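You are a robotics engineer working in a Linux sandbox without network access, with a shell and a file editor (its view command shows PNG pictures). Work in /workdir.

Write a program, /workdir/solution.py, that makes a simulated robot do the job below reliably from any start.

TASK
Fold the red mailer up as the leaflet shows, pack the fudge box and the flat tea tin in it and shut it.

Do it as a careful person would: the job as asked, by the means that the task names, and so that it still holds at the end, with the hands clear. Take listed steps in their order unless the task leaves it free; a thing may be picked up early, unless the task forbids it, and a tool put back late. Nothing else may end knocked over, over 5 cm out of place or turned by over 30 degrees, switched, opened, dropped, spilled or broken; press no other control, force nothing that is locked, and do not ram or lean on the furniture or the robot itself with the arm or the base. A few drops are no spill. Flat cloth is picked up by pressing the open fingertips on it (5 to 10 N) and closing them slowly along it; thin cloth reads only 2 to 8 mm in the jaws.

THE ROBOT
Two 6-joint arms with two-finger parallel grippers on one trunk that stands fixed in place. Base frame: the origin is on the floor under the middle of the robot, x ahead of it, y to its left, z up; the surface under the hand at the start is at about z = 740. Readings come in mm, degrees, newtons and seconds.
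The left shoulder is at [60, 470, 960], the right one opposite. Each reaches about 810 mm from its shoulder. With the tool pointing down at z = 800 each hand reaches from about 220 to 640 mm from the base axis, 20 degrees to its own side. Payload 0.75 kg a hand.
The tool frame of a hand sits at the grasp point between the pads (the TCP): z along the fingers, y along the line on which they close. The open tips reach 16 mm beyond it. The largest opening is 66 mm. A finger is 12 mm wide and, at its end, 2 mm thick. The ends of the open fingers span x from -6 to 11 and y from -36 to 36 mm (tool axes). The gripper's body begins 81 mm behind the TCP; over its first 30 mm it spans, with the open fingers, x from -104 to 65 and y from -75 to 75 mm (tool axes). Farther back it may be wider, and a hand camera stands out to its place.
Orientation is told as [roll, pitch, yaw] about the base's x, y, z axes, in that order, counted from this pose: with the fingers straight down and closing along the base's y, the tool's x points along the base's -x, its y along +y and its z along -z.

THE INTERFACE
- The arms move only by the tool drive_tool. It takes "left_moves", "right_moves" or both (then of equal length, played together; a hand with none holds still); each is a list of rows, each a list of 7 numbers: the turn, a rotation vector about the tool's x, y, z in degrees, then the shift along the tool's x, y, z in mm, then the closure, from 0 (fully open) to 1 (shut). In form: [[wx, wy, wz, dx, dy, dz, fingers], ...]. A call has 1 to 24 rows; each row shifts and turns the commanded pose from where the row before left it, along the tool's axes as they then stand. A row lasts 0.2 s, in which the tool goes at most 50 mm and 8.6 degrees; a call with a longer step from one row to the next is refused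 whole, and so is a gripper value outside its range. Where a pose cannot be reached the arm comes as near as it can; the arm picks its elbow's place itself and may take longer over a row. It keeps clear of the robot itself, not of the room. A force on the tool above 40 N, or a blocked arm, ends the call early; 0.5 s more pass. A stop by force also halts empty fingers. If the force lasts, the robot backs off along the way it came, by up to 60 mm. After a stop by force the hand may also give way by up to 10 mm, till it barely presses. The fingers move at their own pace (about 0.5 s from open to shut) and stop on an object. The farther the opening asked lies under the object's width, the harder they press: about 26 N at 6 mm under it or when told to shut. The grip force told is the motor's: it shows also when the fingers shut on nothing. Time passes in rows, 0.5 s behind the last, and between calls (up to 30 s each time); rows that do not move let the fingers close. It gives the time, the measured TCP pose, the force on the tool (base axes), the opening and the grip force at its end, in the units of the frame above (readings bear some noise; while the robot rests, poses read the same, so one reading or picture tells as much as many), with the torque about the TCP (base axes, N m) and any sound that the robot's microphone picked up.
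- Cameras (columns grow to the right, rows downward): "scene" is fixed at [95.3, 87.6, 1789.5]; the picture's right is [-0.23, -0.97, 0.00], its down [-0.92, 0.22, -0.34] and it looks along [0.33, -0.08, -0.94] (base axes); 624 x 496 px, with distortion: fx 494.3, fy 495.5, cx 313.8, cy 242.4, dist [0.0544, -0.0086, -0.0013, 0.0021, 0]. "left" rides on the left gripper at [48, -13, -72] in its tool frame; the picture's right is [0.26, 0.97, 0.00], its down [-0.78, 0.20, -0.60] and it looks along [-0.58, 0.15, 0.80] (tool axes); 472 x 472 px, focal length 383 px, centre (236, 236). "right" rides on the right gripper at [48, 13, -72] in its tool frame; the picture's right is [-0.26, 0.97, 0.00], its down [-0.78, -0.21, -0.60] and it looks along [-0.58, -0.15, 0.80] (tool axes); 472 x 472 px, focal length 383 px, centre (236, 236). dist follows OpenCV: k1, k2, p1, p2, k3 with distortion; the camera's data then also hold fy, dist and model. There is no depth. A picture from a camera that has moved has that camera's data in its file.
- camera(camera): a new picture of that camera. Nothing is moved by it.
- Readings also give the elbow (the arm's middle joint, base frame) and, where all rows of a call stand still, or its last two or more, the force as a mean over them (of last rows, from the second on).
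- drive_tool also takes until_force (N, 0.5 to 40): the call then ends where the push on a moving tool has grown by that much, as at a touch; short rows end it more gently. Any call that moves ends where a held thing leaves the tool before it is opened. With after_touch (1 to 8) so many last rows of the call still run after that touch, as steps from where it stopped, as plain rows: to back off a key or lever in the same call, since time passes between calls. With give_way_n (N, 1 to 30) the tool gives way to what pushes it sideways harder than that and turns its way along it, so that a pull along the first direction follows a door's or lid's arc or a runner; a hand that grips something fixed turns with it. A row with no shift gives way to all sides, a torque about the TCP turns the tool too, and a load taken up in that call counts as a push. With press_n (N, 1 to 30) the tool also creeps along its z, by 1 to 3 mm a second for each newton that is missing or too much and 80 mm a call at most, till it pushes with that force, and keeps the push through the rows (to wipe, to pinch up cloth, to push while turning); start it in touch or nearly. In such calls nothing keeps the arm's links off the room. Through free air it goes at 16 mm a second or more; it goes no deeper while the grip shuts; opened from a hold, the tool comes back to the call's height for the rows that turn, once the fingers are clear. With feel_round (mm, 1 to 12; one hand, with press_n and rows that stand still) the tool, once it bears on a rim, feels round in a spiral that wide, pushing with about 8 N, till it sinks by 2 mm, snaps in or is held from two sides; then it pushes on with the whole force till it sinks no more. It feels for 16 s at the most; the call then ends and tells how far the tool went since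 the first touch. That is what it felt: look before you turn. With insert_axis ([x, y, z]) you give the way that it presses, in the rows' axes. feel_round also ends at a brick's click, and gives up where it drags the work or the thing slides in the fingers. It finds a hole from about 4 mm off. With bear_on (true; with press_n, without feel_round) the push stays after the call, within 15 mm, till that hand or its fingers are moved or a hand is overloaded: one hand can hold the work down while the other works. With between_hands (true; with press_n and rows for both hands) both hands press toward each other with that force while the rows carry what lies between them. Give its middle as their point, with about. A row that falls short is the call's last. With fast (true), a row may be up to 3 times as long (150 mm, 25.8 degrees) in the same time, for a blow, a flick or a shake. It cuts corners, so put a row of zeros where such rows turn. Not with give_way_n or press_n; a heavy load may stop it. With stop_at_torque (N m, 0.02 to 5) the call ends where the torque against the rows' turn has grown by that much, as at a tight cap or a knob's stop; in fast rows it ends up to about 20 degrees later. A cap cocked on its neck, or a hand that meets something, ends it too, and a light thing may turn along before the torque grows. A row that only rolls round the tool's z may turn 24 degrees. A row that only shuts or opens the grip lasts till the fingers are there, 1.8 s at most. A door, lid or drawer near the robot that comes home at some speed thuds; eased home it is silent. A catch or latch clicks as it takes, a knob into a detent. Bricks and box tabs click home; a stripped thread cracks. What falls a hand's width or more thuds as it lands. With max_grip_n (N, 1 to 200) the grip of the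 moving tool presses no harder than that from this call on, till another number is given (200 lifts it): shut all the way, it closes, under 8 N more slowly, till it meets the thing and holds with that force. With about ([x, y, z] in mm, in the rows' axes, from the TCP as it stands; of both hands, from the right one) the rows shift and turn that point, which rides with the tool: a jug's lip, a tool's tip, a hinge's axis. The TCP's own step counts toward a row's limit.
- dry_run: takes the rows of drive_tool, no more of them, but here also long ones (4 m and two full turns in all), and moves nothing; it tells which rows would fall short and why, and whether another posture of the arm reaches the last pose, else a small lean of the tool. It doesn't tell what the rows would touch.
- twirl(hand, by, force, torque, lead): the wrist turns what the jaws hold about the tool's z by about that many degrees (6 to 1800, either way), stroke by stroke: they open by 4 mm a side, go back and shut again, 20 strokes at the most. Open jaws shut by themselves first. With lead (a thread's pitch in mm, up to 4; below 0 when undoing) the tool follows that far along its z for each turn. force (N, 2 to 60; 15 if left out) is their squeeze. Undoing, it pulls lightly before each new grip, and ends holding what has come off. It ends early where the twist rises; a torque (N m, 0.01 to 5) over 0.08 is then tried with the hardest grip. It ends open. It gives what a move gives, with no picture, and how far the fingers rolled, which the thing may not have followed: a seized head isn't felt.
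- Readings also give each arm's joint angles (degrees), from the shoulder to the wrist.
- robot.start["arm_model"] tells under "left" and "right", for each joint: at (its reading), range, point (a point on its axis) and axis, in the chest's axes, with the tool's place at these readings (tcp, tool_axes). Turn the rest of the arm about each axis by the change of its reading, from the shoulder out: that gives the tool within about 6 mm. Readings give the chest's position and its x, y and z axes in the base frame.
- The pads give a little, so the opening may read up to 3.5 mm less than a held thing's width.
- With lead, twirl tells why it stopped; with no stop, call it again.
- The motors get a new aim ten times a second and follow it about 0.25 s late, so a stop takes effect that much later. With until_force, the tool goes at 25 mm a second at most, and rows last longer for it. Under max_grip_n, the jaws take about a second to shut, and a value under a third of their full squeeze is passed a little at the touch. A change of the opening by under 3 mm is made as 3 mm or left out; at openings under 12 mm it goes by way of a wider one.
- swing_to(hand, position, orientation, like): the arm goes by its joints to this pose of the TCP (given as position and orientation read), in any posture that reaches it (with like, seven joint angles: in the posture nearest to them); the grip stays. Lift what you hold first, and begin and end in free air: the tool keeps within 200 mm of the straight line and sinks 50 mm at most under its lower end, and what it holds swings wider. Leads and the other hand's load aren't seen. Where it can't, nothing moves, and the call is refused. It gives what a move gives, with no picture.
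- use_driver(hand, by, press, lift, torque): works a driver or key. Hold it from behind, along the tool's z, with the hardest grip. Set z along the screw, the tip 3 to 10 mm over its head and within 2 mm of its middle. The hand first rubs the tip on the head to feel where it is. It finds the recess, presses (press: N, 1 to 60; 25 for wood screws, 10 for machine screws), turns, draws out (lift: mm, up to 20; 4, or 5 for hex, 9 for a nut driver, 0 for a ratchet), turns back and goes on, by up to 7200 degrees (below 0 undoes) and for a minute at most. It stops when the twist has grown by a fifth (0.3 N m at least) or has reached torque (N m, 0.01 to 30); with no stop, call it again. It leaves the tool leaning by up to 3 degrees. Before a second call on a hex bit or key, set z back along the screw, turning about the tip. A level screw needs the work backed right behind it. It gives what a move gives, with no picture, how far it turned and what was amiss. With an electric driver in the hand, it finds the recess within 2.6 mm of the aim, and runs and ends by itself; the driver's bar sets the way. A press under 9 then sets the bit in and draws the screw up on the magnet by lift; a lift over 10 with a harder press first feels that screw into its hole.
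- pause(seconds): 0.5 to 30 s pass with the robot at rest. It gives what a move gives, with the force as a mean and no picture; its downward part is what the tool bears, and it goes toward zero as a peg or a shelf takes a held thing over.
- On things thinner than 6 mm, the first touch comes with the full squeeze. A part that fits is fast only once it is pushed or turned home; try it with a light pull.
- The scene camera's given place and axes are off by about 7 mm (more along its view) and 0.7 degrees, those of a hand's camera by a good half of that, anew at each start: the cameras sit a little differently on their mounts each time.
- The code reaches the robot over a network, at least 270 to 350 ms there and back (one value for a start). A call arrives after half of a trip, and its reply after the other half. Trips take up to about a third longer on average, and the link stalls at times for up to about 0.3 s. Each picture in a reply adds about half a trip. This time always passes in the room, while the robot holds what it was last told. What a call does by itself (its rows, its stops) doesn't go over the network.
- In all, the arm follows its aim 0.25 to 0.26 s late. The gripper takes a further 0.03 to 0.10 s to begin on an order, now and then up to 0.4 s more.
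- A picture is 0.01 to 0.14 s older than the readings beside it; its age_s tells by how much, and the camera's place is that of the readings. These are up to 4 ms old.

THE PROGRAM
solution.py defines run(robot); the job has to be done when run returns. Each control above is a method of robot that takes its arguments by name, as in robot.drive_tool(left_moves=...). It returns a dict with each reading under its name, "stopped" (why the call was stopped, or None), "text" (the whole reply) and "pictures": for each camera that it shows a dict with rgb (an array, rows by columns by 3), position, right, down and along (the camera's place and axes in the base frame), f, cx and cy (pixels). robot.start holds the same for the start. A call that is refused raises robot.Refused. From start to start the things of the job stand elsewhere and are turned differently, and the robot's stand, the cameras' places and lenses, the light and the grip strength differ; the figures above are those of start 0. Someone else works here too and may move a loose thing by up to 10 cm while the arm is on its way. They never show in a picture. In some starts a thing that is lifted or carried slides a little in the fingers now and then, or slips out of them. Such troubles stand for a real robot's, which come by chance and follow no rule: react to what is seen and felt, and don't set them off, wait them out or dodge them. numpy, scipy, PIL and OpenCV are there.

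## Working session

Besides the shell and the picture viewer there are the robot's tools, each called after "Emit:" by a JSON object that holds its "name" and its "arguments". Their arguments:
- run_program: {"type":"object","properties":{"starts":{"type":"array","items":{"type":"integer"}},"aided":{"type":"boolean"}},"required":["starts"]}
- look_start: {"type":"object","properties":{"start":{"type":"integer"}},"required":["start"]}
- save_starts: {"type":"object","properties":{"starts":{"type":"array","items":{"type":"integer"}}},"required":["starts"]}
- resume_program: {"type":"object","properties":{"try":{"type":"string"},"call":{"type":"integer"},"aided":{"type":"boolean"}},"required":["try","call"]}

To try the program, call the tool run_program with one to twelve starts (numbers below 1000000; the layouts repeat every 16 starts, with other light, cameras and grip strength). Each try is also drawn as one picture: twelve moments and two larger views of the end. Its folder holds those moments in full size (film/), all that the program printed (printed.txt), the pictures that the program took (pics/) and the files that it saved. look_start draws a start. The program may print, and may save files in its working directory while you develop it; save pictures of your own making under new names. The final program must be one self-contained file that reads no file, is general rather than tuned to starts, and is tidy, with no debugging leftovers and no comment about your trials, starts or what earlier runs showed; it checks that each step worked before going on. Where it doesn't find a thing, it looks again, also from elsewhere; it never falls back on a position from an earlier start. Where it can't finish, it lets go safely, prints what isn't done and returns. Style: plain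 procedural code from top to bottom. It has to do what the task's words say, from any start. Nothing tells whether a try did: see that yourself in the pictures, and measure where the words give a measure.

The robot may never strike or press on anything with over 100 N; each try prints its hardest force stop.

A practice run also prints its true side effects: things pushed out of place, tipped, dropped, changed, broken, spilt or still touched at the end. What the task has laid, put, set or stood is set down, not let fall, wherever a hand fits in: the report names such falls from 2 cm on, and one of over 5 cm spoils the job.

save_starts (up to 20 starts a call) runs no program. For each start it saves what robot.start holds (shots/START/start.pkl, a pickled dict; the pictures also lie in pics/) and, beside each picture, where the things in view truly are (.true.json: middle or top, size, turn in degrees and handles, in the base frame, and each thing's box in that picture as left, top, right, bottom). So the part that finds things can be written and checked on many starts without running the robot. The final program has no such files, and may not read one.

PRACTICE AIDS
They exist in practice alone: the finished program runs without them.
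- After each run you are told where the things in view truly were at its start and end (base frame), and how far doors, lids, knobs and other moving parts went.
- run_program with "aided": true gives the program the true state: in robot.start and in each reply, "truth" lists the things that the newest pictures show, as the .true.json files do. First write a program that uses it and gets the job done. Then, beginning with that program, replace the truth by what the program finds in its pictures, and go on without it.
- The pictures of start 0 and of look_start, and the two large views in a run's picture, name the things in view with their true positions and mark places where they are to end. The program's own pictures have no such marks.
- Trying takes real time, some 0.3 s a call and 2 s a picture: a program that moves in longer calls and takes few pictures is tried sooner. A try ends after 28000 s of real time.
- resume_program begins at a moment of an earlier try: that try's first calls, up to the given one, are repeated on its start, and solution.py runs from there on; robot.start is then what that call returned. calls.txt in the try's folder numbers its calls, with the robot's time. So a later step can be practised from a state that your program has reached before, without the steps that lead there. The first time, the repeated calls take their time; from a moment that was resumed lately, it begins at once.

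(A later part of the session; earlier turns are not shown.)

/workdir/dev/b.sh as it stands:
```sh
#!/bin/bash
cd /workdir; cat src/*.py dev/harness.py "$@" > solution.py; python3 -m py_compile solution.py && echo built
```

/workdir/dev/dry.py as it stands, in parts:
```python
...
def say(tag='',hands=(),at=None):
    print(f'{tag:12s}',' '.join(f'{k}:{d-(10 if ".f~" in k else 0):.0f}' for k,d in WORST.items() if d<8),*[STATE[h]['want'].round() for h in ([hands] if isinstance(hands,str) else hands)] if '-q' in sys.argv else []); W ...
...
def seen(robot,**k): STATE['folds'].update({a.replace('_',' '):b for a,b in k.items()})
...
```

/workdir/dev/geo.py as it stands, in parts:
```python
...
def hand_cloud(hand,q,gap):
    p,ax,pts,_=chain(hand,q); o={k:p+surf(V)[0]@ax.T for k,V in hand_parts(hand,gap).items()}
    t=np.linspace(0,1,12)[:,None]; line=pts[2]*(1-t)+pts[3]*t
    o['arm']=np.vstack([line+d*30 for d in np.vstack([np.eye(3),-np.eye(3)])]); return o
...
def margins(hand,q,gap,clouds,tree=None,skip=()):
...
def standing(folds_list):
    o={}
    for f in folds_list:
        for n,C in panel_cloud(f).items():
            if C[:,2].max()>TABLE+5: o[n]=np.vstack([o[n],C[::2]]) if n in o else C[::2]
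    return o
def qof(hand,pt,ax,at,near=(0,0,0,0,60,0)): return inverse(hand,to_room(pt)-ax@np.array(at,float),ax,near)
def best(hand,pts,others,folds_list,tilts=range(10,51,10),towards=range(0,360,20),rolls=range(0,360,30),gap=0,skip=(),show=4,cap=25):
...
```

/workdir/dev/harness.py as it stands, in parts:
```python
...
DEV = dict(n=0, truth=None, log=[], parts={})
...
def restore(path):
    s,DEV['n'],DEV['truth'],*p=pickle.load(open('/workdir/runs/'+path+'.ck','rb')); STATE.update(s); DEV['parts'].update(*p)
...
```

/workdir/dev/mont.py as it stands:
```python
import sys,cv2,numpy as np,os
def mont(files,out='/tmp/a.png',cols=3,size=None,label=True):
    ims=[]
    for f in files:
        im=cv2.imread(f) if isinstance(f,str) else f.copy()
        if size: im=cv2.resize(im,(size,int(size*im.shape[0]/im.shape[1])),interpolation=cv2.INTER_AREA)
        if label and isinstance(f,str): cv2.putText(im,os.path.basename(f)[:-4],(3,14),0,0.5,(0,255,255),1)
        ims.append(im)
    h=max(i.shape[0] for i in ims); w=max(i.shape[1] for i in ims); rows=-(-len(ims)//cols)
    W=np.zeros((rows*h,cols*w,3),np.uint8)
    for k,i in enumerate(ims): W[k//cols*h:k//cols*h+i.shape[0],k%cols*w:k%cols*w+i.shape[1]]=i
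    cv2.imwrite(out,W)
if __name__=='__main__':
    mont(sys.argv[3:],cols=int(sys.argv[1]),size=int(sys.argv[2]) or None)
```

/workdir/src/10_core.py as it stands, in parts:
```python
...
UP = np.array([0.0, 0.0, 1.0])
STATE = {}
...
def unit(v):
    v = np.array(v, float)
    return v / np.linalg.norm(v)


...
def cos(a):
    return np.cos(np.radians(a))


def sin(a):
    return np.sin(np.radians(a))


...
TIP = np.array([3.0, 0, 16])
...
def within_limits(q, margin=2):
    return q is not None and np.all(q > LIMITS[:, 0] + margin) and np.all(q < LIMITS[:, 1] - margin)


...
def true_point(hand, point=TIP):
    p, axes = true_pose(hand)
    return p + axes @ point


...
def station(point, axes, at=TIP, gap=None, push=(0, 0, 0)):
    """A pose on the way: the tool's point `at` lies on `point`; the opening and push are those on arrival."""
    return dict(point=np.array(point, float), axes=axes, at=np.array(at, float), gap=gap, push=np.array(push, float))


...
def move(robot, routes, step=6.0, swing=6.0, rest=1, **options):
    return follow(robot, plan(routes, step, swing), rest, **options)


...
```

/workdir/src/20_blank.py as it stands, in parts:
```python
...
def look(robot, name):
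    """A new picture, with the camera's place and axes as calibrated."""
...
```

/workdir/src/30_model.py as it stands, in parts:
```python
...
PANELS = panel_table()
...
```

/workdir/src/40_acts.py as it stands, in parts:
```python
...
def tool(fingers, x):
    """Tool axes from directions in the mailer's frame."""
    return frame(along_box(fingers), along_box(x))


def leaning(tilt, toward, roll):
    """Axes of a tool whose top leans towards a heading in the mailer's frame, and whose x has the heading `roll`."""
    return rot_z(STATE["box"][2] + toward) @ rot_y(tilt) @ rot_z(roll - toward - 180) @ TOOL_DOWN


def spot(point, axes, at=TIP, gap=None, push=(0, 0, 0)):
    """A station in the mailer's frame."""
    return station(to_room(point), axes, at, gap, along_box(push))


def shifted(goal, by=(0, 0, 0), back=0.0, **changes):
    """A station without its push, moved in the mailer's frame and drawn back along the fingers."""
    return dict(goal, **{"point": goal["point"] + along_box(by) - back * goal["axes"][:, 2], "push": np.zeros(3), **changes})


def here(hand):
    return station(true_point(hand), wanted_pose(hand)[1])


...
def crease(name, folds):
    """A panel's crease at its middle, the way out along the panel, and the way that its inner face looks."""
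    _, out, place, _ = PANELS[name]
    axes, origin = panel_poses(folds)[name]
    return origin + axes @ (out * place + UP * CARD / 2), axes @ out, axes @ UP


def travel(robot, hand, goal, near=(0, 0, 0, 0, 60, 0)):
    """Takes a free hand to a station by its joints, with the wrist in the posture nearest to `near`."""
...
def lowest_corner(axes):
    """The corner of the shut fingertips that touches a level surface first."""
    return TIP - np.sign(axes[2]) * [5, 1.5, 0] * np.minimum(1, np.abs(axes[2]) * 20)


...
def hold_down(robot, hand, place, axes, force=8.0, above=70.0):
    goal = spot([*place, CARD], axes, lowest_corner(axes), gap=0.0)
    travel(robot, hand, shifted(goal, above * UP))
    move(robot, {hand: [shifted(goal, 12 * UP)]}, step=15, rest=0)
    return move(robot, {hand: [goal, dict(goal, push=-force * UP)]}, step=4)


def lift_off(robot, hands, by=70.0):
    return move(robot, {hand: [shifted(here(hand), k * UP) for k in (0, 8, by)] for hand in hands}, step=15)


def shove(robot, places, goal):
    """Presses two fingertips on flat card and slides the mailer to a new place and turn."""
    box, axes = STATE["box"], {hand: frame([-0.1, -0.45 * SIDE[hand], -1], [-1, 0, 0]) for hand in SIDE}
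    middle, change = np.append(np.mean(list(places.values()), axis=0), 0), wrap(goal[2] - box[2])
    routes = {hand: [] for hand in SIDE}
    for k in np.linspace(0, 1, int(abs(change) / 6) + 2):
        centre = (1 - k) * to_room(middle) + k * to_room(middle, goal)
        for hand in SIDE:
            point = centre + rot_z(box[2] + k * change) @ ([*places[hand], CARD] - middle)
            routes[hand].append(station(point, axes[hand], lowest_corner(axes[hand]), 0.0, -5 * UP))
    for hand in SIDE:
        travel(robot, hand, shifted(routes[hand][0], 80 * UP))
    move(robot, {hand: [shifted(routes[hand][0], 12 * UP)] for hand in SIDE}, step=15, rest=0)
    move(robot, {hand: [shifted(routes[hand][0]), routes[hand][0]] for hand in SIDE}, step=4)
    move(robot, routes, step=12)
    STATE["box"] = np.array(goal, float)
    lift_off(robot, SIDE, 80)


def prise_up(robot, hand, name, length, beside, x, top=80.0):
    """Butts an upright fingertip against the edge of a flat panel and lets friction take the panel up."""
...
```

```bash
cd /workdir && cat > src/50_walls.py <<'E'


# ---------------------------------------------------------------- front and back wall

# For wall angles of 0, 30, 60, 90, 120, 140 and 160: the ear's angle, and the fingers' slant within the ear's plane.
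WALL_ANGLES = [0, 30, 60, 90, 120, 140, 160]
EAR_GRIPS = {"front": ([45, 40, 25, 0, -12, -24, -34], [0, 15, 32, 45, 45, 42, 37], -1, [0, 0, 0, 90, 50, -50]),
             "back": ([45, 40, 25, 0, -20, -30, -35], [0, 15, 28, 30, 30, 28, 24], 1, [0, 0, 0, -110, -50, 150])}


def ear_grip(wall, angle, ear=None, gap=None, down=0.0):
    """The right hand on a wall's right ear, close to the ear's crease."""
    ears, slants, flip, _ = EAR_GRIPS[wall]
    slant, name = np.interp(angle, WALL_ANGLES, slants), f"right {wall} ear"
    folds = {wall: angle, name: np.interp(angle, WALL_ANGLES, ears) if ear is None else ear}
    (pivot, up, _), out = crease(wall, folds), crease(name, folds)[1]
    axes = tool(-out * cos(slant) - up * sin(slant), flip * (out * sin(slant) - up * cos(slant)))
    return spot(pivot + [85, 0, 0] + 42 * up + 9 * out, axes, gap=gap, push=-down * UP)


def raise_wall(robot, wall, top=157.0):
    name = f"right {wall} ear"
    hold_down(robot, "left", [-25, -4], leaning(22, 182, 0), 14)
    say("hold", "left")
    prise_up(robot, "right", name, 46.8, 65 * PANELS[wall][1], [0, -1, 0], 95)
    seen(robot, **{name: 45})
    say("free", "right")
    grip = ear_grip(wall, 0, STATE["folds"][name], 24.0)
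    lift_off(robot, ["right"], 50)
    travel(robot, "right", shifted(grip, 50 * UP, 55), EAR_GRIPS[wall][3])
    move(robot, {"right": [shifted(grip, back=55)]}, step=12, rest=0)
    move(robot, {"right": [grip]}, step=6)
    say("around", "right")
    move(robot, {"right": [dict(grip, gap=0.0)]}, step=2, rest=3)
    say("grip", "right")
    move(robot, {"right": [ear_grip(wall, a, down=a / 12) for a in np.linspace(6, 60, 10)]}, step=5)
    STATE["folds"].update({wall: 60, name: 25})
    say("60", "right")
    move(robot, {"left": [shifted(here("left"), by) for by in ([0, 0, 0], [0, 0, 10], [-25, 0, 80], [-170, 0, 130])]}, step=20)
    for a0, a1 in ((60, 90), (90, 125), (125, top)):
        move(robot, {"right": [ear_grip(wall, a, down=5) for a in np.linspace(a0, a1, 6)[1:]]}, step=5)
        STATE["folds"].update({wall: a1, name: np.interp(a1, WALL_ANGLES, EAR_GRIPS[wall][0])})
        say(f"{a1}", "right")
    goal = ear_grip(wall, top, down=5)
    for _ in range(5):
        above = true_point("right")[2] - goal["point"][2]
        if above < 0.7:
            break
        goal["push"] = goal["push"] - min(above, 3) * UP
        move(robot, {"right": [goal]})
        say("press", "right")
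    move(robot, {"right": [ear_grip(wall, a, down=2) for a in np.linspace(top, 88, 9)[1:]]}, step=6)
    STATE["folds"].update({wall: 88, name: 0})
    say("back", "right")
    grip = ear_grip(wall, 88, gap=24.0)
    move(robot, {"right": [grip, shifted(grip, back=70)]}, step=8)
    say("free", "right")
    move(robot, {"right": [shifted(grip, [40, 0, 70], 70)]}, step=15)
E
python3 - <<'E'
s=open('/workdir/src/40_acts.py').read()
s=s.replace("""            routes[hand].append(station(point, axes[hand], lowest_corner(axes[hand]), 0.0, -5 * UP))
""","""            drag = 4 * unit(point - routes[hand][-1]["point"]) if routes[hand] else 0
            routes[hand].append(station(point, axes[hand], lowest_corner(axes[hand]), 0.0, drag - 6 * UP))
""")
open('/workdir/src/40_acts.py','w').write(s)
E
cat > dev/e14.py <<'E'
def main(robot):
    restore('009_start13/cal'); STATE['folds']={}; seen(robot)
    raise_wall(robot,'front'); look(robot,'scene'); seen(robot); say('done front')
    raise_wall(robot,'back'); look(robot,'scene'); seen(robot); say('done back')
E
python3 dev/dry.py dev/e14.py | grep -v '^\w* *$';  dev/b.sh dev/e14.py
```

```text
60           r.f~right front ear:-7
90           r.f~right front ear:-5
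125          r.f~right front ear:-4
157.0        r.f~right front ear:-5
back         r.f~right front ear:-5
done front   
60           r.f~right back ear:-7
90           r.f~right back ear:-6
125          r.f~right back ear:-6
157.0        r.f~right back ear:-6 r.f~right wing:-6
back         r.f~right back ear:-6
done back    
built
```

Emit:
{"name": "resume_program", "arguments": {"try": "runs/009_start13", "call": 39, "aided": true}}

```text
start 13: the program ran to its end; ended at 229 s after 55 calls; force stops 0; side effects: none; picture: runs/021_start13/film.png
truly, at the start (base frame, mm): red mailer middle [330.0, -1.0, 741.0], turned -79.0 degrees; fudge box middle [269.0, 352.0, 748.0], turned 148.0 degrees; red mailer inside top [334.0, 0.0, 743.0], turned -79.0 degrees; flat tea tin middle [351.0, -321.0, 748.0], turned 112.0 degrees; red mailer left back ear middle [387.0, 120.0, 741.0], turned to 0.0 degrees (shut 90.0, open 0.0); red mailer left lid wing middle [468.0, 126.0, 741.0], turned to 0.0 degrees (shut 90.0, open 0.0); red mailer left inner wall middle [295.0, 177.0, 741.0], turned to -0.0 degrees (shut 90.0, open 0.0); red mailer right outer wall middle [353.0, -116.0, 741.0], turned to -0.0 degrees (shut 90.0, open 0.0); red mailer left wall top middle [301.0, 146.0, 741.0], turned to -0.0 degrees (shut 90.0, open 0.0); red mailer right wall top middle [360.0, -148.0, 741.0], turned to -0.0 degrees (shut 90.0, open 0.0); red mailer right front ear middle [274.0, -122.0, 741.0], turned to -0.0 degrees (shut 90.0, open 0.0); red mailer right inner wall middle [366.0, -179.0, 741.0], turned to -0.0 degrees (shut 90.0, open 0.0); red mailer left outer wall middle [308.0, 114.0, 741.0], turned to -0.0 degrees (shut 90.0, open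 0.0); red mailer right back ear middle [429.0, -91.0, 741.0], turned to 0.0 degrees (shut 90.0, open 0.0); red mailer front wall middle [252.0, -17.0, 741.0], turned to 0.0 degrees (shut 90.0, open 0.0); red mailer back wall middle [410.0, 15.0, 741.0], turned to -0.0 degrees (shut 90.0, open 0.0)
truly, at the end (base frame, mm): red mailer middle [332.0, 4.0, 741.0], turned -80.0 degrees; fudge box middle [269.0, 352.0, 748.0], turned 148.0 degrees; red mailer inside top [336.0, 4.0, 743.0], turned -80.0 degrees; flat tea tin middle [351.0, -321.0, 748.0], turned 112.0 degrees; red mailer right lid wing middle [409.0, -83.0, 849.0], turned to 1.3 degrees (shut 90.0, open 0.0); red mailer left lid wing middle [376.0, 111.0, 849.0], turned to 0.2 degrees (shut 90.0, open 0.0); red mailer left inner wall middle [301.0, 182.0, 742.0], turned to -0.0 degrees (shut 90.0, open 0.0); red mailer left wall top middle [307.0, 151.0, 742.0], turned to 0.2 degrees (shut 90.0, open 0.0); red mailer left front ear middle [258.0, 100.0, 769.0], turned to -6.6 degrees (shut 90.0, open 0.0); red mailer right inner wall middle [363.0, -175.0, 744.0], turned to 1.0 degrees (shut 90.0, open 0.0); red mailer right back ear middle [403.0, -93.0, 769.0], turned to 1.9 degrees (shut 90.0, open 0.0); red mailer left back ear middle [371.0, 119.0, 769.0], turned to -8.6 degrees (shut 90.0, open 0.0); red mailer left outer wall middle [312.0, 120.0, 742.0], turned to 0.0 degrees (shut 90.0, open 0.0); red mailer right wall top middle [357.0, -144.0, 742.0], turned to 1.1 degrees (shut 90.0, open 0.0); red mailer right outer wall middle [352.0, -112.0, 742.0], turned to 0.6 degrees (shut 90.0, open 0.0); red mailer right front ear middle [299.0, -111.0, 769.0], turned to 4.8 degrees (shut 90.0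, open 0.0)
truly, parts that move: red mailer left back ear turns from 90 (shut) to 0 (open) degrees: 0 at the start, -8.6 to 0.2 on the way, -8.6 at the end; red mailer left lid wing turns from 90 (shut) to 0 (open) degrees: 0 at the start, 0 to 0.2 on the way, 0.2 at the end; red mailer left inner wall turns from 90 (shut) to 0 (open) degrees: -0 at the start, -0 to 0.1 on the way, -0 at the end; red mailer right outer wall turns from 90 (shut) to 0 (open) degrees: -0 at the start, -0 to 3 on the way, 0.6 at the end; red mailer left wall top turns from 90 (shut) to 0 (open) degrees: -0 at the start, -0 to 0.3 on the way, 0.2 at the end; red mailer right wall top turns from 90 (shut) to 0 (open) degrees: -0 at the start, -0 to 6.1 on the way, 1.1 at the end; red mailer right front ear turns from 90 (shut) to 0 (open) degrees: -0 at the start, -19.4 to 93.2 on the way, 4.8 at the end; red mailer right inner wall turns from 90 (shut) to 0 (open) degrees: -0 at the start, -0 to 1.9 on the way, 1 at the end
 Rfe=-18 box 365 -2 743 yaw -95 tilt 1
[62] press r:[ 92.5 -15.2  28. ] e[-0.1 -0.5  5.7] F[ 4. -4. 31.] | F=144 Lfe=-19 Rfe=-19 box 366 -2 743 yaw -95 tilt 1
[63] back r:[ 94.1 -53.7  46.4] e[ 0.1 -1.   2.9] F[-1.  1.  0.] | F=89 Lfe=-7 Rfe=5 Rout=3 Rtop=6 box 333 2 766 yaw -82 tilt 11
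[64] free r:[146.  -53.2  93.3] e[ 1.8 -0.2  1.1] F[-1.  2. -0.] | F=85 Lfe=-7 Rfe=5 box 333 4 742 yaw -82 tilt 0
[66] done front | F=85 Lfe=-7 Rfe=5 box 333 4 742 yaw -82 tilt 0
[69] hold l:[-20.7  -4.6   4.6] e[-0.3 -1.  -0.3] F[ 0.  1. 21.] | F=85 Lfe=-7 Rfe=5 box 334 3 741 yaw -82 tilt 0
[72] edge r:[131.5  64.3   1.7] e[-0.3 -0.7  1.7] F[10. -5.  8.] | F=85 Lfe=-7 Rfe=5 box 334 3 741 yaw -82 tilt 0
[73] top r:[90.4 64.2 40. ] e[ 8.7 -1.1 -8.5] F[ 5. -4.  2.] | F=85 Lfe=-7 Rbe=84 Rfe=5 box 334 3 741 yaw -81 tilt 0
[74] free r:[59.4 62.8 66.9] e[ 1.8 -0.5 -0.6] F[-1. -0. -2.] | F=85 Lfe=-7 Rbe=42 Rfe=5 box 334 3 741 yaw -81 tilt 0
[79] around r:[95.1 95.8 11.3] e[3.5 2.3 3.8] F[ 3. -3.  3.] | F=85 Lfe=-7 Rbe=42 box 334 3 741 yaw -81 tilt 0
[80] grip r:[90.7 94.2  7.6] e[-1.   0.7  0. ] F[ 3. -2.  3.] | F=85 Lfe=-7 Rbe=43 box 335 3 741 yaw -81 tilt 0
[81] 60 r:[97.5 68.3 33.8] e[ 4.3 -0.9 -6. ] F[ 1.  4. -1.] | B=48 F=85 Lfe=-7 Rbe=27 box 331 1 741 yaw -83 tilt 0
[83] 90 r:[95.3 48.4 40. ] e[ 1.3 -3.1 -3.5] F[ 2. -4.  8.] | B=85 F=84 Rfe=5 box 327 1 741 yaw -81 tilt 0
[84] 125 r:[94.2 27.4 35.9] e[ 0.9 -2.8 -2. ] F[-1.  2.  3.] | B=123 F=84 Rbe=-23 Rfe=5 box 327 1 742 yaw -81 tilt 0
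[85] 157.0 r:[94.3 17.5 28.5] e[1.8 2.7 6. ] F[-1.  3.  5.] | B=143 F=84 Rbe=-28 Rfe=5 box 324 -1 742 yaw -78 tilt 0
[86] press r:[93.4 16.1 27.9] e[1.  1.3 5.3] F[-3.  4.  8.] | B=143 F=84 Rbe=-26 Rfe=5 box 319 -1 741 yaw -76 tilt 0
[87] press r:[93.7 15.5 27.5] e[1.3 0.7 5. ] F[-3.  5.  9.] | B=143 F=84 Rbe=-25 Rfe=5 box 318 -2 742 yaw -76 tilt 0
[88] press r:[93.8 15.  27.4] e[1.4 0.2 4.9] F[-3.  5. 12.] | B=144 F=84 Rbe=-26 Rfe=5 box 318 -2 742 yaw -76 tilt 0
[89] press r:[94.1 14.8 27.2] e[ 1.7 -0.   4.7] F[-4.  6. 12.] | B=144 F=84 Rbe=-26 Rfe=5 box 318 -2 742 yaw -76 tilt 1
[90] press r:[94.2 14.7 26.5] e[ 1.7 -0.1  3.9] F[-5.  7. 16.] | B=145 F=84 Rbe=-26 Rfe=5 box 318 -2 743 yaw -76 tilt 1
[91] back r:[95.4 52.2 41.4] e[ 1.4 -0.5 -2.1] F[ 1. -2.  3.] | B=88 Lfe=-7 Rfe=5 Rout=3 box 331 4 752 yaw -80 tilt 5
[92] free r:[156.   51.7  78.3] e[ 1.3 -0.5 -0.1] F[-0.  3. -2.] | Lbe=-9 Lfe=-7 Rfe=5 box 332 4 741 yaw -80 tilt 0
[94] done back | Lbe=-9 Lfe=-7 Rfe=5 box 332 4 741 yaw -80 tilt 0
```

```bash
cd /workdir && head -14 runs/021_start13/printed.txt; python3 dev/mont.py 2 624 runs/021_start13/pics/*scene.png; python3 -c "
import json,glob
for f in sorted(glob.glob('runs/021_start13/pics/*true*')): print(f)
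"
```

```text
[42] hold l:[-22.3  -7.3   4.5] e[-1.9 -3.7 -0.4] F[-1. -0. 24.] |  box 331 -3 741 yaw -79 tilt 0
[45] edge r:[132.3 -66.4   1.3] e[ 0.5 -1.4  1.3] F[14. -7.  8.] |  box 331 -3 741 yaw -79 tilt 0
[46] top r:[ 85.  -66.2  49.2] e[ 2.6 -1.2  1. ] F[ 2. -5. 13.] | Rfe=93 box 331 -3 741 yaw -79 tilt 0
[47] free r:[ 57.7 -64.6  67.5] e[1.6 1.4 0.4] F[-1.  0. -3.] | Rfe=47 box 331 -3 741 yaw -79 tilt 0
[51] around r:[ 95.9 -94.1  10.6] e[ 4.7 -0.6  2.5] F[ 18. -11.  22.] | Rfe=47 box 332 -3 741 yaw -79 tilt 0
[52] grip r:[ 90.1 -93.8   9. ] e[-1.1 -0.3  0.9] F[ 5. -5. 10.] | Rfe=46 box 332 -3 741 yaw -79 tilt 0
[53] 60 r:[ 94.2 -76.6  35.6] e[ 1.1 -7.4 -4.2] F[ 1. -3. -1.] | F=47 Rfe=31 box 331 -4 741 yaw -79 tilt 0
[55] 90 r:[ 96.7 -53.1  41.8] e[ 2.7 -1.6 -1.7] F[ 0. -1. -0.] | F=86 Rfe=15 box 355 -15 742 yaw -93 tilt 0
[56] 125 r:[ 96.9 -30.2  34.7] e[ 3.2 -0.9 -2.5] F[ 3. -4.  7.] | F=124 box 358 -9 741 yaw -93 tilt 0
[57] 157.0 r:[ 92.1 -17.1  29.7] e[-0.5 -2.4  7.3] F[ 4. -7. 16.] | F=140 Lfe=-7 Rfe=-16 box 365 -2 741 yaw -94 tilt 0
[58] press r:[ 92.1 -16.1  28.9] e[-0.5 -1.4  6.6] F[ 4. -7. 20.] | F=141 Lfe=-11 Rfe=-15 box 365 -2 741 yaw -95 tilt 0
[59] press r:[ 92.1 -15.9  28.8] e[-0.5 -1.2  6.4] F[ 3. -5. 22.] | F=142 Lfe=-13 Rfe=-15 box 365 -2 742 yaw -95 tilt 0
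[60] press r:[ 92.4 -15.6  28.2] e[-0.2 -0.8  5.9] F[ 3. -4. 26.] | F=143 Lfe=-16 Rfe=-17 box 365 -2 742 yaw -95 tilt 0
[61] press r:[ 92.4 -15.3  28.1] e[-0.2 -0.6  5.8] F[ 3. -3. 28.] | F=144 Lfe=-18 Rfe=-18 box 365 -2 743 yaw -95 tilt 1
```

View /tmp/a.png

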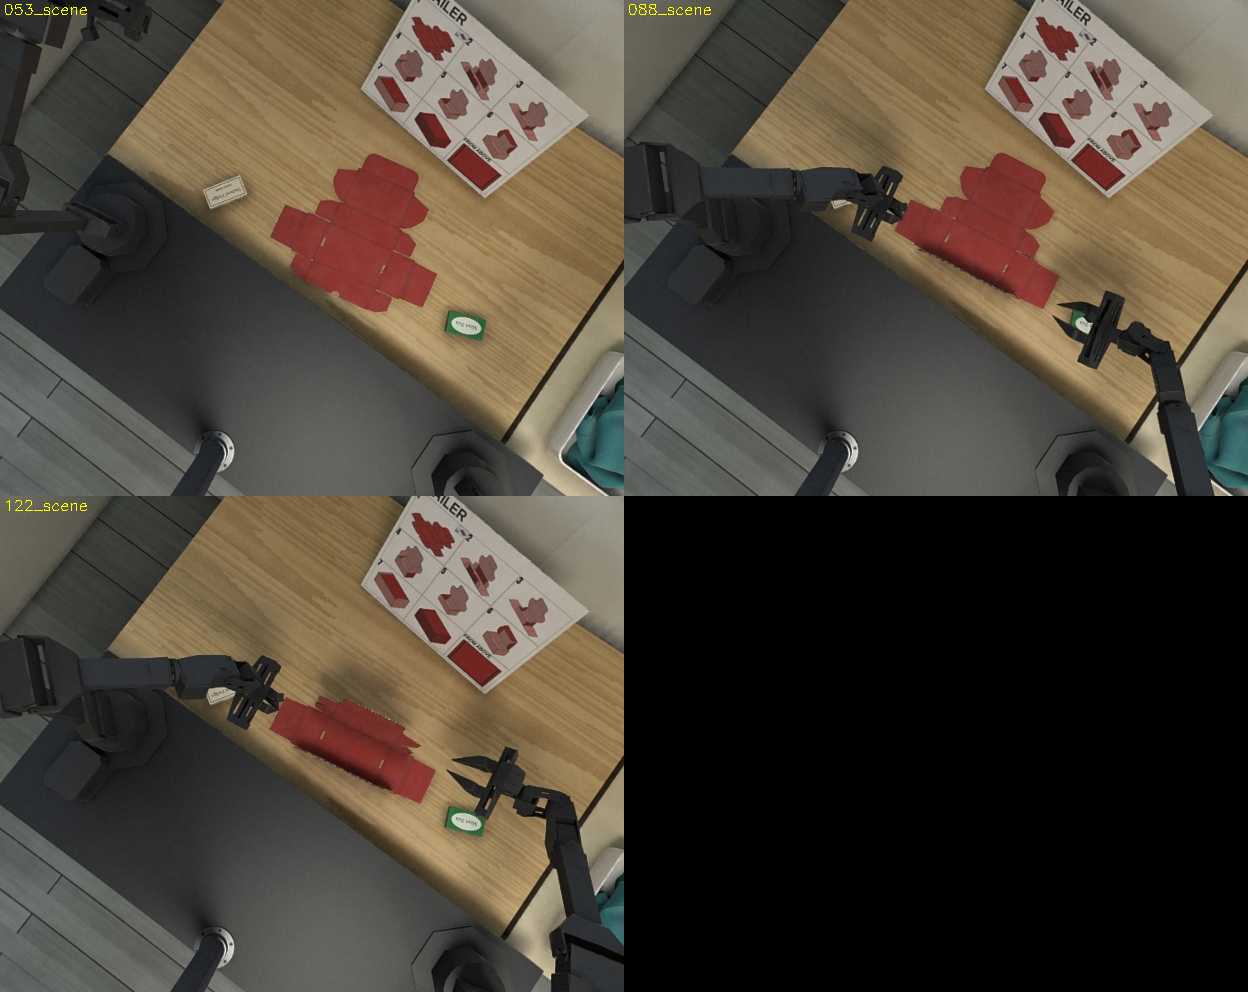

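```bash
cd /workdir && cat > /tmp/g1.py <<'E'
exec(open('/workdir/dev/geo.py').read())
STATE['box']=np.array([350,0,-90.]); W={'front':85,'back':85}; STATE['folds']=W
print('holder'); best('left',[[-45,-12,3],[-45,-12,70]],[],[W],tilts=(20,30,40),towards=range(170,271,20),show=6,cap=30)
for w in ('back','front'):
  n=f'right {w} ear'
  for E in (0,45,90,135,175):
    f={**W,n:E}; piv,out,face=crease(n,f); hp,up,_=crease(w,f)
    p=hp+[85,0,0]+up*20+out*34-face*5
    print(w,E,p); best('right',[p],[('left',[-45,-12,3],leaning(30,200,0),TIP,0)],[f],tilts=(20,30,40,50),towards=range(-90,91,22),rolls=range(0,360,45),skip=[n],show=3)
E
time python3 /tmp/g1.py
```

```text
holder
  17 f-~left front ear tilt 20 toward 210 roll 90 q[  57.   28.   99.    2.   32. -125.]
  12 f-~front tilt 20 toward 190 roll 120 q[  53.   29.   97.   15.   36. -107.]
  12 cam~left wing tilt 30 toward 190 roll 90 q[  51.   27.  106.   36.   24. -158.]
  11 rail~left wing tilt 20 toward 210 roll 180 q[ 56.  29.  98.   2.  33. -35.]
  10 cam~left wing tilt 20 toward 190 roll 90 q[  53.   29.   98.   15.   36. -138.]
  10 rail~left wing tilt 20 toward 210 roll 0 q[ 56.  28. 100.   3.  32. 144.]
back 0 [119.   58.2  21. ]
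  26 rail~right wing tilt 40 toward -2 roll 135 q[ 32.  36. 108.  73.  34. 104.]
  25 rail~right wing tilt 50 toward 42 roll 0 q[ 27.  54.  74.  50.  76. -87.]
  24 f-~right wing tilt 40 toward 42 roll 180 q[29. 50. 78. 42. 69. 98.]
back 45 [112.6  32.8  23.2]
  25 rail~right front ear tilt 50 toward -46 roll 0 q[ 50.  32. 127.  10. -29. -51.]
  26 table tilt 50 toward -24 roll 270 q[ 39.  33. 124. -43. -31.  86.]
  28 d405~right wing tilt 50 toward -24 roll 315 q[ 39.  33. 124. -43. -31.  41.]
back 90 [90.  19.4 24.4]
  26 table tilt 50 toward -2 roll 90 q[ 36.  36. 115. -80. -38. -54.]
  21 rail~lid tilt 30 toward -68 roll 45 q[ 59.  32. 109. -51.  22. -31.]
  22 rail~right front ear tilt 40 toward -68 roll 180 q[ 61.  32. 115.  89. -24.  55.]
back 135 [64.5 25.8 23.8]
  19 rail~lid tilt 30 toward -90 roll 45 q[ 63.  39.  93. -43.  41. -40.]
  18 rail~lid tilt 30 toward -68 roll 45 q[ 60.  35. 102. -46.  25. -36.]
  15 plat tilt 30 toward -90 roll 90 q[ 63.  39.  94. -43.  41. -85.]
back 175 [51.6 45.3 22.1]
  7 rail~lid tilt 30 toward -68 roll 45 q[ 58.  38.  96. -42.  27. -42.]
  8 rail~right wing tilt 40 toward -24 roll 270 q[ 46.  36. 107.  95.  13. -45.]
  6 rail~lid tilt 30 toward -90 roll 45 q[ 62.  43.  87. -41.  43. -44.]
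front 0 [119.  -58.2  21. ]
  26 plat tilt 20 toward -2 roll 0 q[ 51.  25. 118.  31.  24. -67.]
  28 plat tilt 20 toward -2 roll 45 q[  51.   25.  118.   31.   23. -112.]
  26 plat tilt 20 toward -2 roll 180 q[ 50.  25. 119.  32.  23. 112.]
front 45 [112.6 -32.8  23.2]
  30 plat tilt 20 toward -68 roll 225 q[ 60.  27. 114. -29.  26. 129.]
  26 d405~lid tilt 20 toward -68 roll 315 q[ 60.  28. 113. -28.  26.  39.]
  28 cam~right wing tilt 30 toward 20 roll 90 q[  41.   31.  112. -130.  -37.    0.]
front 90 [ 90.  -19.4  24.4]
  24 rail~right wing tilt 20 toward -46 roll 0 q[ 57.  29. 110. -12.  22. -23.]
  24 rail~right wing tilt 20 toward -46 roll 180 q[ 56.  29. 111. -11.  21. 156.]
  23 plat tilt 20 toward -46 roll 45 q[ 57.  29. 110. -12.  22. -68.]
front 135 [ 64.5 -25.8  23.8]
  21 cam~right wing tilt 20 toward -2 roll 90 q[  52.   32.  103.   24.   30. -147.]
  22 cam~right wing tilt 30 toward -2 roll 90 q[  49.   31.  110. -127.  -23.    2.]
  22 cam~right wing tilt 40 toward -2 roll 90 q[ 46.  32. 116. -91. -25. -36.]
front 175 [ 51.6 -45.3  22.1]
  9 f+~front tilt 20 toward 42 roll 90 q[  51.   39.   91.   26.   50. -146.]
  8 cam~right wing tilt 20 toward 64 roll 90 q[  51.   43.   82.   22.   61. -141.]
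  5 rail~lid tilt 20 toward 64 roll 45 q[ 51.  43.  81.  22.  62. -95.]
real	0m20.840s
user	0m20.795s
sys	0m0.168s
```

```bash
cd /workdir && cat > dev/e15.py <<'E'
def g(E,gap=None):
    n='right front ear'; f={'front':85,n:E}; piv,out,face=crease(n,f); hp,up,_=crease('front',f)
    return spot(hp+[85,0,0]+up*32+out*32,leaning(8,0,E+180),gap=gap)
def sweep(robot,a,b):
    move(robot,{'right':[g(E) for E in np.linspace(a,b,int(abs(a-b)/8)+2)[1:]]},step=5,swing=7); say(f'to {b}','right')
def free(robot,E,gap=50.):
    move(robot,{'right':[g(E,gap)]},step=5,rest=4); look(robot,'right'); say('open','right')
    return DEV['parts'].get('Rfe',E)
def main(robot):
    restore('021_start13/94'); seen(robot,front=85,back=85)
    hold_down(robot,'left',[-45,-12],leaning(20,205,90),14); say('hold','left')
    travel(robot,'right',shifted(g(5,24.),80*UP)); move(robot,{'right':[g(5,24.),g(5,0.)]},step=8,rest=3); say('grip','right')
    sweep(robot,5,-70); sweep(robot,-70,-50); E=free(robot,-40)
    move(robot,{'right':[g(E,0.)]},step=5,rest=3)
    sweep(robot,E,90); sweep(robot,90,60); E=free(robot,45)
    move(robot,{'right':[g(E,0.)]},step=5,rest=3)
    sweep(robot,E,10); sweep(robot,10,15); E=free(robot,30)
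    move(robot,{'right':[g(E,0.)]},step=5,rest=3)
    sweep(robot,E,90); sweep(robot,90,60); E=free(robot,45)
E
python3 dev/dry.py dev/e15.py | grep -v '^\w* *$';  dev/b.sh dev/e15.py
```

```text
hold         l~plat:-4 l.rail~tuck:6
grip         r.f~right front ear:-2
builtTraceback (most recent call last):
  File "/workdir/dev/dry.py", line 47, in <module>
    main(Fake()); say('end')
    ~~~~^^^^^^^^
  File "<string>", line 13, in main
  File "<string>", line 5, in sweep
  File "<string>", line 298, in move
  File "<string>", line 291, in plan
Failed: the right arm cannot reach [ 272. -112.  771.]
```

```bash
cd /workdir && sed -i 's/leaning(8,0,E+180)/leaning(14,25,E)/; s/-70/-60/g; s/-50/-45/; s/leaning(20,205,90)/leaning(24,205,0)/; s/\[-45,-12\]/[-55,-15]/' dev/e15.py && python3 dev/dry.py dev/e15.py | grep -v '^\w* *$';  dev/b.sh dev/e15.py
```

```text
grip         r.f~right front ear:-4
to -60       r.f~right front ear:-5
to -45       
open         r.f~right front ear:-5
to 90        r.f~right front ear:-5
to 60        
open         r.f~right front ear:-4
to 10        r.f~right front ear:-4
to 15        
open         r.f~right front ear:-4
to 90        r.f~right front ear:-4
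to 60        
open         r.f~right front ear:-4
built
```

Emit:
{"name": "resume_program", "arguments": {"try": "runs/021_start13", "call": 94, "aided": true}}

```text
start 13: the program ran to its end; ended at 291 s after 26 calls; force stops 0; side effects: gift mailer is still touched; picture: runs/022_start13/film.png
truly, at the start (base frame, mm): red mailer middle [330.0, -1.0, 741.0], turned -79.0 degrees; fudge box middle [269.0, 352.0, 748.0], turned 148.0 degrees; red mailer inside top [334.0, 0.0, 743.0], turned -79.0 degrees; flat tea tin middle [351.0, -321.0, 748.0], turned 112.0 degrees; red mailer left back ear middle [387.0, 120.0, 741.0], turned to 0.0 degrees (shut 90.0, open 0.0); red mailer left lid wing middle [468.0, 126.0, 741.0], turned to 0.0 degrees (shut 90.0, open 0.0); red mailer left inner wall middle [295.0, 177.0, 741.0], turned to -0.0 degrees (shut 90.0, open 0.0); red mailer right outer wall middle [353.0, -116.0, 741.0], turned to -0.0 degrees (shut 90.0, open 0.0); red mailer left wall top middle [301.0, 146.0, 741.0], turned to -0.0 degrees (shut 90.0, open 0.0); red mailer right wall top middle [360.0, -148.0, 741.0], turned to -0.0 degrees (shut 90.0, open 0.0); red mailer right front ear middle [274.0, -122.0, 741.0], turned to -0.0 degrees (shut 90.0, open 0.0); red mailer right inner wall middle [366.0, -179.0, 741.0], turned to -0.0 degrees (shut 90.0, open 0.0); red mailer left outer wall middle [308.0, 114.0, 741.0], turned to -0.0 degrees (shut 90.0, open 0.0); red mailer right back ear middle [429.0, -91.0, 741.0], turned to 0.0 degrees (shut 90.0, open 0.0); red mailer front wall middle [252.0, -17.0, 741.0], turned to 0.0 degrees (shut 90.0, open 0.0); red mailer back wall middle [410.0, 15.0, 741.0], turned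 to -0.0 degrees (shut 90.0, open 0.0)
truly, at the end (base frame, mm): red mailer middle [332.0, -1.0, 741.0], turned -80.0 degrees; fudge box middle [269.0, 352.0, 748.0], turned 148.0 degrees; red mailer inside top [336.0, 0.0, 743.0], turned -80.0 degrees; flat tea tin middle [351.0, -321.0, 748.0], turned 112.0 degrees; red mailer right front ear middle [313.0, -106.0, 770.0], turned to 45.7 degrees (shut 90.0, open 0.0); red mailer left outer wall middle [311.0, 115.0, 742.0], turned to 0.5 degrees (shut 90.0, open 0.0); red mailer left front ear middle [257.0, 95.0, 769.0], turned to -6.5 degrees (shut 90.0, open 0.0); red mailer right outer wall middle [353.0, -116.0, 742.0], turned to 0.4 degrees (shut 90.0, open 0.0); red mailer front wall middle [279.0, -10.0, 770.0], turned to 84.6 degrees (shut 90.0, open 0.0); red mailer left back ear middle [370.0, 115.0, 769.0], turned to -8.6 degrees (shut 90.0, open 0.0); red mailer right back ear middle [404.0, -97.0, 769.0], turned to 3.0 degrees (shut 90.0, open 0.0); red mailer left wall top middle [305.0, 147.0, 742.0], turned to 0.2 degrees (shut 90.0, open 0.0); red mailer right inner wall middle [365.0, -179.0, 743.0], turned to 1.0 degrees (shut 90.0, open 0.0); red mailer back wall middle [386.0, 9.0, 770.0], turned to 83.6 degrees (shut 90.0, open 0.0); red mailer right lid wing middle [411.0, -86.0, 849.0], turned to 1.2 degrees (shut 90.0, open 0.0); red mailer left inner wall middle [299.0, 178.0, 742.0], turned to -0.0 degrees (shut 90.0, open 0.0)
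truly, parts that move: red mailer left back ear turns from 90 (shut) to 0 (open) degrees: 0 at the start, -19.2 to 0.2 on the way, -8.6 at the end; red mailer left lid wing turns from 90 (shut) to 0 (open) degrees: 0 at the start, 0 to 0.2 on the way, 0.2 at the end; red mailer left inner wall turns from 90 (shut) to 0 (open) degrees: -0 at the start, -0 to 0.1 on the way, -0 at the end; red mailer right outer wall turns from 90 (shut) to 0 (open) degrees: -0 at the start, -0 to 3 on the way, 0.4 at the end; red mailer left wall top turns from 90 (shut) to 0 (open) degrees: -0 at the start, -0 to 0.3 on the way, 0.2 at the end; red mailer right wall top turns from 90 (shut) to 0 (open) degrees: -0 at the start, -0 to 6.1 on the way, 1.1 at the end; red mailer right front ear turns from 90 (shut) to 0 (open) degrees: -0 at the start, -61.8 to 93.2 on the way, 45.7 at the end; red mailer right inner wall turns from 90 (shut) to 0 (open) degrees: -0 at the start, -0 to 1.9 on the way, 1 at the end
[97] hold l:[-51.2 -16.3   4.4] e[-0.8 -2.6 -0.7] F[-3. -2. 21.] | B=84 F=84 Lbe=-9 Lfe=-7 Rbe=3 box 331 1 741 yaw -79 tilt 0
[100] grip r:[118.7 -52.3  30.1] e[ 1.8 -0.8 -3.5] F[-2.  2. -0.] | B=84 F=89 Lbe=-9 Lfe=-7 Rbe=3 Rfe=3 box 331 0 741 yaw -80 tilt 0
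[101] to -60 r:[102.  -81.8  31.6] e[1.  0.1 0.6] F[ 5. -4.  6.] | B=84 F=92 Lbe=-9 Lfe=-7 Rfe=-62 box 331 0 741 yaw -80 tilt 0
[102] to -45 r:[109.1 -77.8  30.7] e[ 1.5 -0.9 -0.7] F[-6.  5. -6.] | B=84 F=90 Lbe=-9 Lfe=-7 Rfe=-46 box 331 0 741 yaw -80 tilt 0
[104] open r:[110.9 -76.1  32.5] e[ 1.4 -1.3  0.9] F[-1.  0. -2.] | B=84 F=84 Lbe=-9 Lfe=-7 Rbe=3 Rfe=-15 box 331 -1 741 yaw -80 tilt 0
[107] to 90 r:[ 87.  -27.4  34.1] e[ 2.  -4.9 -2.1] F[ 3. -5.  3.] | B=84 F=84 Lbe=-9 Lfe=-7 Rbe=3 Rfe=92 box 331 -1 741 yaw -80 tilt 0
[108] to 60 r:[102.6 -29.2  32.5] e[ 1.6 -2.5 -3.3] F[-2.  1. -4.] | B=84 F=88 Lbe=-9 Lfe=-7 Rbe=3 Rfe=60 box 332 -1 741 yaw -80 tilt 0
[110] open r:[108.2 -31.5  35.8] e[0.6 0.2 0.5] F[-2.  3. -2.] | B=84 F=85 Lbe=-9 Lfe=-7 Rbe=3 Rfe=45 box 332 -1 741 yaw -80 tilt 0
[112] to 10 r:[119.9 -45.9  33.4] e[ 3.4  2.9 -0.5] F[3. 3. 1.] | B=84 F=91 Lbe=-9 Lfe=-6 Rbe=3 Rfe=11 box 332 -1 741 yaw -80 tilt 0
[113] to 15 r:[119.2 -43.2  33.5] e[ 3.3  2.8 -0.6] F[ 6. -3.  3.] | B=84 F=91 Lbe=-9 Lfe=-6 Rbe=3 Rfe=16 box 332 -1 741 yaw -80 tilt 0
[115] open r:[114.  -38.   33.2] e[ 1.3  0.4 -1.6] F[ 2. -3.  1.] | B=84 F=85 Lbe=-9 Lfe=-6 Rbe=3 Rfe=29 box 332 -1 741 yaw -80 tilt 0
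[117] to 90 r:[ 86.8 -25.6  35.8] e[ 1.8 -3.2 -0.3] F[ 5. -7.  5.] | B=84 F=82 Lbe=-9 Lfe=-6 Rbe=3 Rfe=92 box 332 -1 741 yaw -80 tilt 0
[118] to 60 r:[104.6 -27.5  33.6] e[ 3.6 -0.8 -2.2] F[-2.  3. -3.] | B=84 F=85 Lbe=-9 Lfe=-6 Rbe=3 Rfe=60 box 332 -1 741 yaw -80 tilt 0
[120] open r:[108.9 -32.4  36.1] e[ 1.3 -0.6  0.8] F[-2.  3. -2.] | B=84 F=85 Lbe=-9 Lfe=-6 Rbe=3 Rfe=46 box 332 -1 741 yaw -80 tilt 0
```

```bash
cd /workdir && cat >> dev/geo.py <<'E'
def dp(hand,ways,others,tilts,towards,rolls,cap=20,near=(0,0,0,0,60,0),w=0.03):
    """ways: list of dict(p, folds, skip, ok(f), gap, at)"""
    tree=cKDTree(np.vstack([v for h,pt,ax,at,g in others for v in hand_cloud(h,qof(h,pt,ax,at),g).values()])) if others else None
    L=[]
    for W in ways:
        cl=standing([W['folds']]); C=[]
        for t in tilts:
            for a in towards:
                if 'ok' in W and not W['ok'](np.array([sin(t)*cos(a),sin(t)*sin(a),cos(t)])): continue
                for r in rolls:
                    q=qof(hand,W['p'],leaning(t,a,r),W.get('at',TIP),near)
                    if q is None or not within_limits(q,6) or abs(q[4])<16 or q[4]*near[4]<0: continue
                    v,k=min((v,k) for k,v in margins(hand,q,W.get('gap',0),cl,tree,W.get('skip',())).items())
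                    if v>-10: C.append((v,k,t,a,r,q))
        L.append(C)
    pen=lambda C: np.array([max(cap-c[0],0)**2/10 for c in C]); cost=pen(L[0]); back=[]
    for A,B in zip(L,L[1:]):
        qa=np.array([c[5] for c in A]); qb=np.array([c[5] for c in B]); D=cost[:,None]+w*((qa[:,None,3:]-qb[None,:,3:])**2).sum(2)/30
        back.append(D.argmin(0)); cost=D.min(0)+pen(B)
    i=[cost.argmin()]
    for b in back[::-1]: i.append(b[i[-1]])
    for W,C,j in zip(ways,L,i[::-1]): c=C[j]; print(f'  {W.get("tag")}: {c[0]:.0f} {c[1]} lean {c[2:5]} q{c[5].round()}')
E
cat > /tmp/g1.py <<'E'
exec(open('/workdir/dev/geo.py').read())
STATE['box']=np.array([360,0,-90.]); W={'front':85,'back':85}; STATE['folds']=W
print('holder'); best('left',[[-50,-10,3],[-50,-10,70]],[],[W],tilts=(15,20,25,30),towards=range(180,261,15),show=6,cap=30)
for w in ('back','front'):
  n=f'right {w} ear'; ways=[]
  for E in (-15,20,55,90,120,150,178):
    f={**W,n:E}; piv,out,face=crease(n,f); hp,up,_=crease(w,f)
    ways.append(dict(tag=E,p=hp+[85,0,0]+up*9+out*34-face*5,folds=f,skip=[n,w] if E>160 else [n],ok=lambda t,face=face,E=E: -t@face>(0.28 if E>130 else -0.05)))
  print(w); dp('right',ways,[('left',[-50,-10,3],leaning(22,205,90),TIP,0)],range(15,51,7),range(-100,101,14),range(0,360,30))
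E
time python3 /tmp/g1.py
```

```text
holder
  18 cam~left wing tilt 15 toward 225 roll 90 q[  57.   31.   93.   -5.   41. -120.]
  17 cam~left wing tilt 20 toward 210 roll 90 q[  55.   29.   99.    3.   33. -127.]
  15 f-~front tilt 15 toward 240 roll 90 q[  59.   32.   92.  -10.   44. -115.]
  14 cam~left wing tilt 15 toward 210 roll 90 q[  55.   31.   93.    2.   41. -126.]
  14 f-~front tilt 15 toward 255 roll 180 q[ 60.  34.  88. -14.  48. -22.]
  14 rail~left wing tilt 15 toward 240 roll 180 q[ 59.  32.  91. -10.  44. -25.]
back
  -15: 25 table lean (50, 40, 0) q[ 26.  58.  69.  50.  76. -87.]
  20: 18 table lean (50, 26, 330) q[ 26.  49.  89.  61.  62. -74.]
  55: 15 table lean (50, 12, 300) q[ 29.  43. 103.  76.  49. -62.]
  90: 16 cam~right wing lean (22, -58, 60) q[ 54.  34. 104. -21.  23. -78.]
  120: 18 cam~right wing lean (29, -72, 90) q[ 59.  37. 102. -46.  26. -82.]
  150: 13 hands lean (36, -72, 90) q[ 61.  39. 101. -65.  26. -63.]
  178: 7 table lean (43, -72, 90) q[ 61.  41. 101. -84.  28. -44.]
front
  -15: 20 plat lean (15, -30, 330) q[ 56.  27. 116.   3.  22.  -6.]
  20: 31 sing lean (15, -30, 0) q[ 53.  28. 113.   4.  23. -40.]
  55: 20 rail~right wing lean (15, -30, 30) q[ 52.  30. 109.   5.  26. -71.]
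  90: 29 cam~right wing lean (15, -30, 60) q[  53.   33.  104.    4.   28. -100.]
  120: 20 cam~right wing lean (15, -16, 90) q[  53.   35.  100.   10.   31. -135.]
  150: 19 f+~front lean (22, 12, 90) q[  50.   36.   99.   31.   35. -155.]
  178: 19 cam~right wing lean (29, 26, 60) q[  48.   38.   98.   43.   41. -135.]
real	1m0.442s
user	1m0.291s
sys	0m0.257s
```

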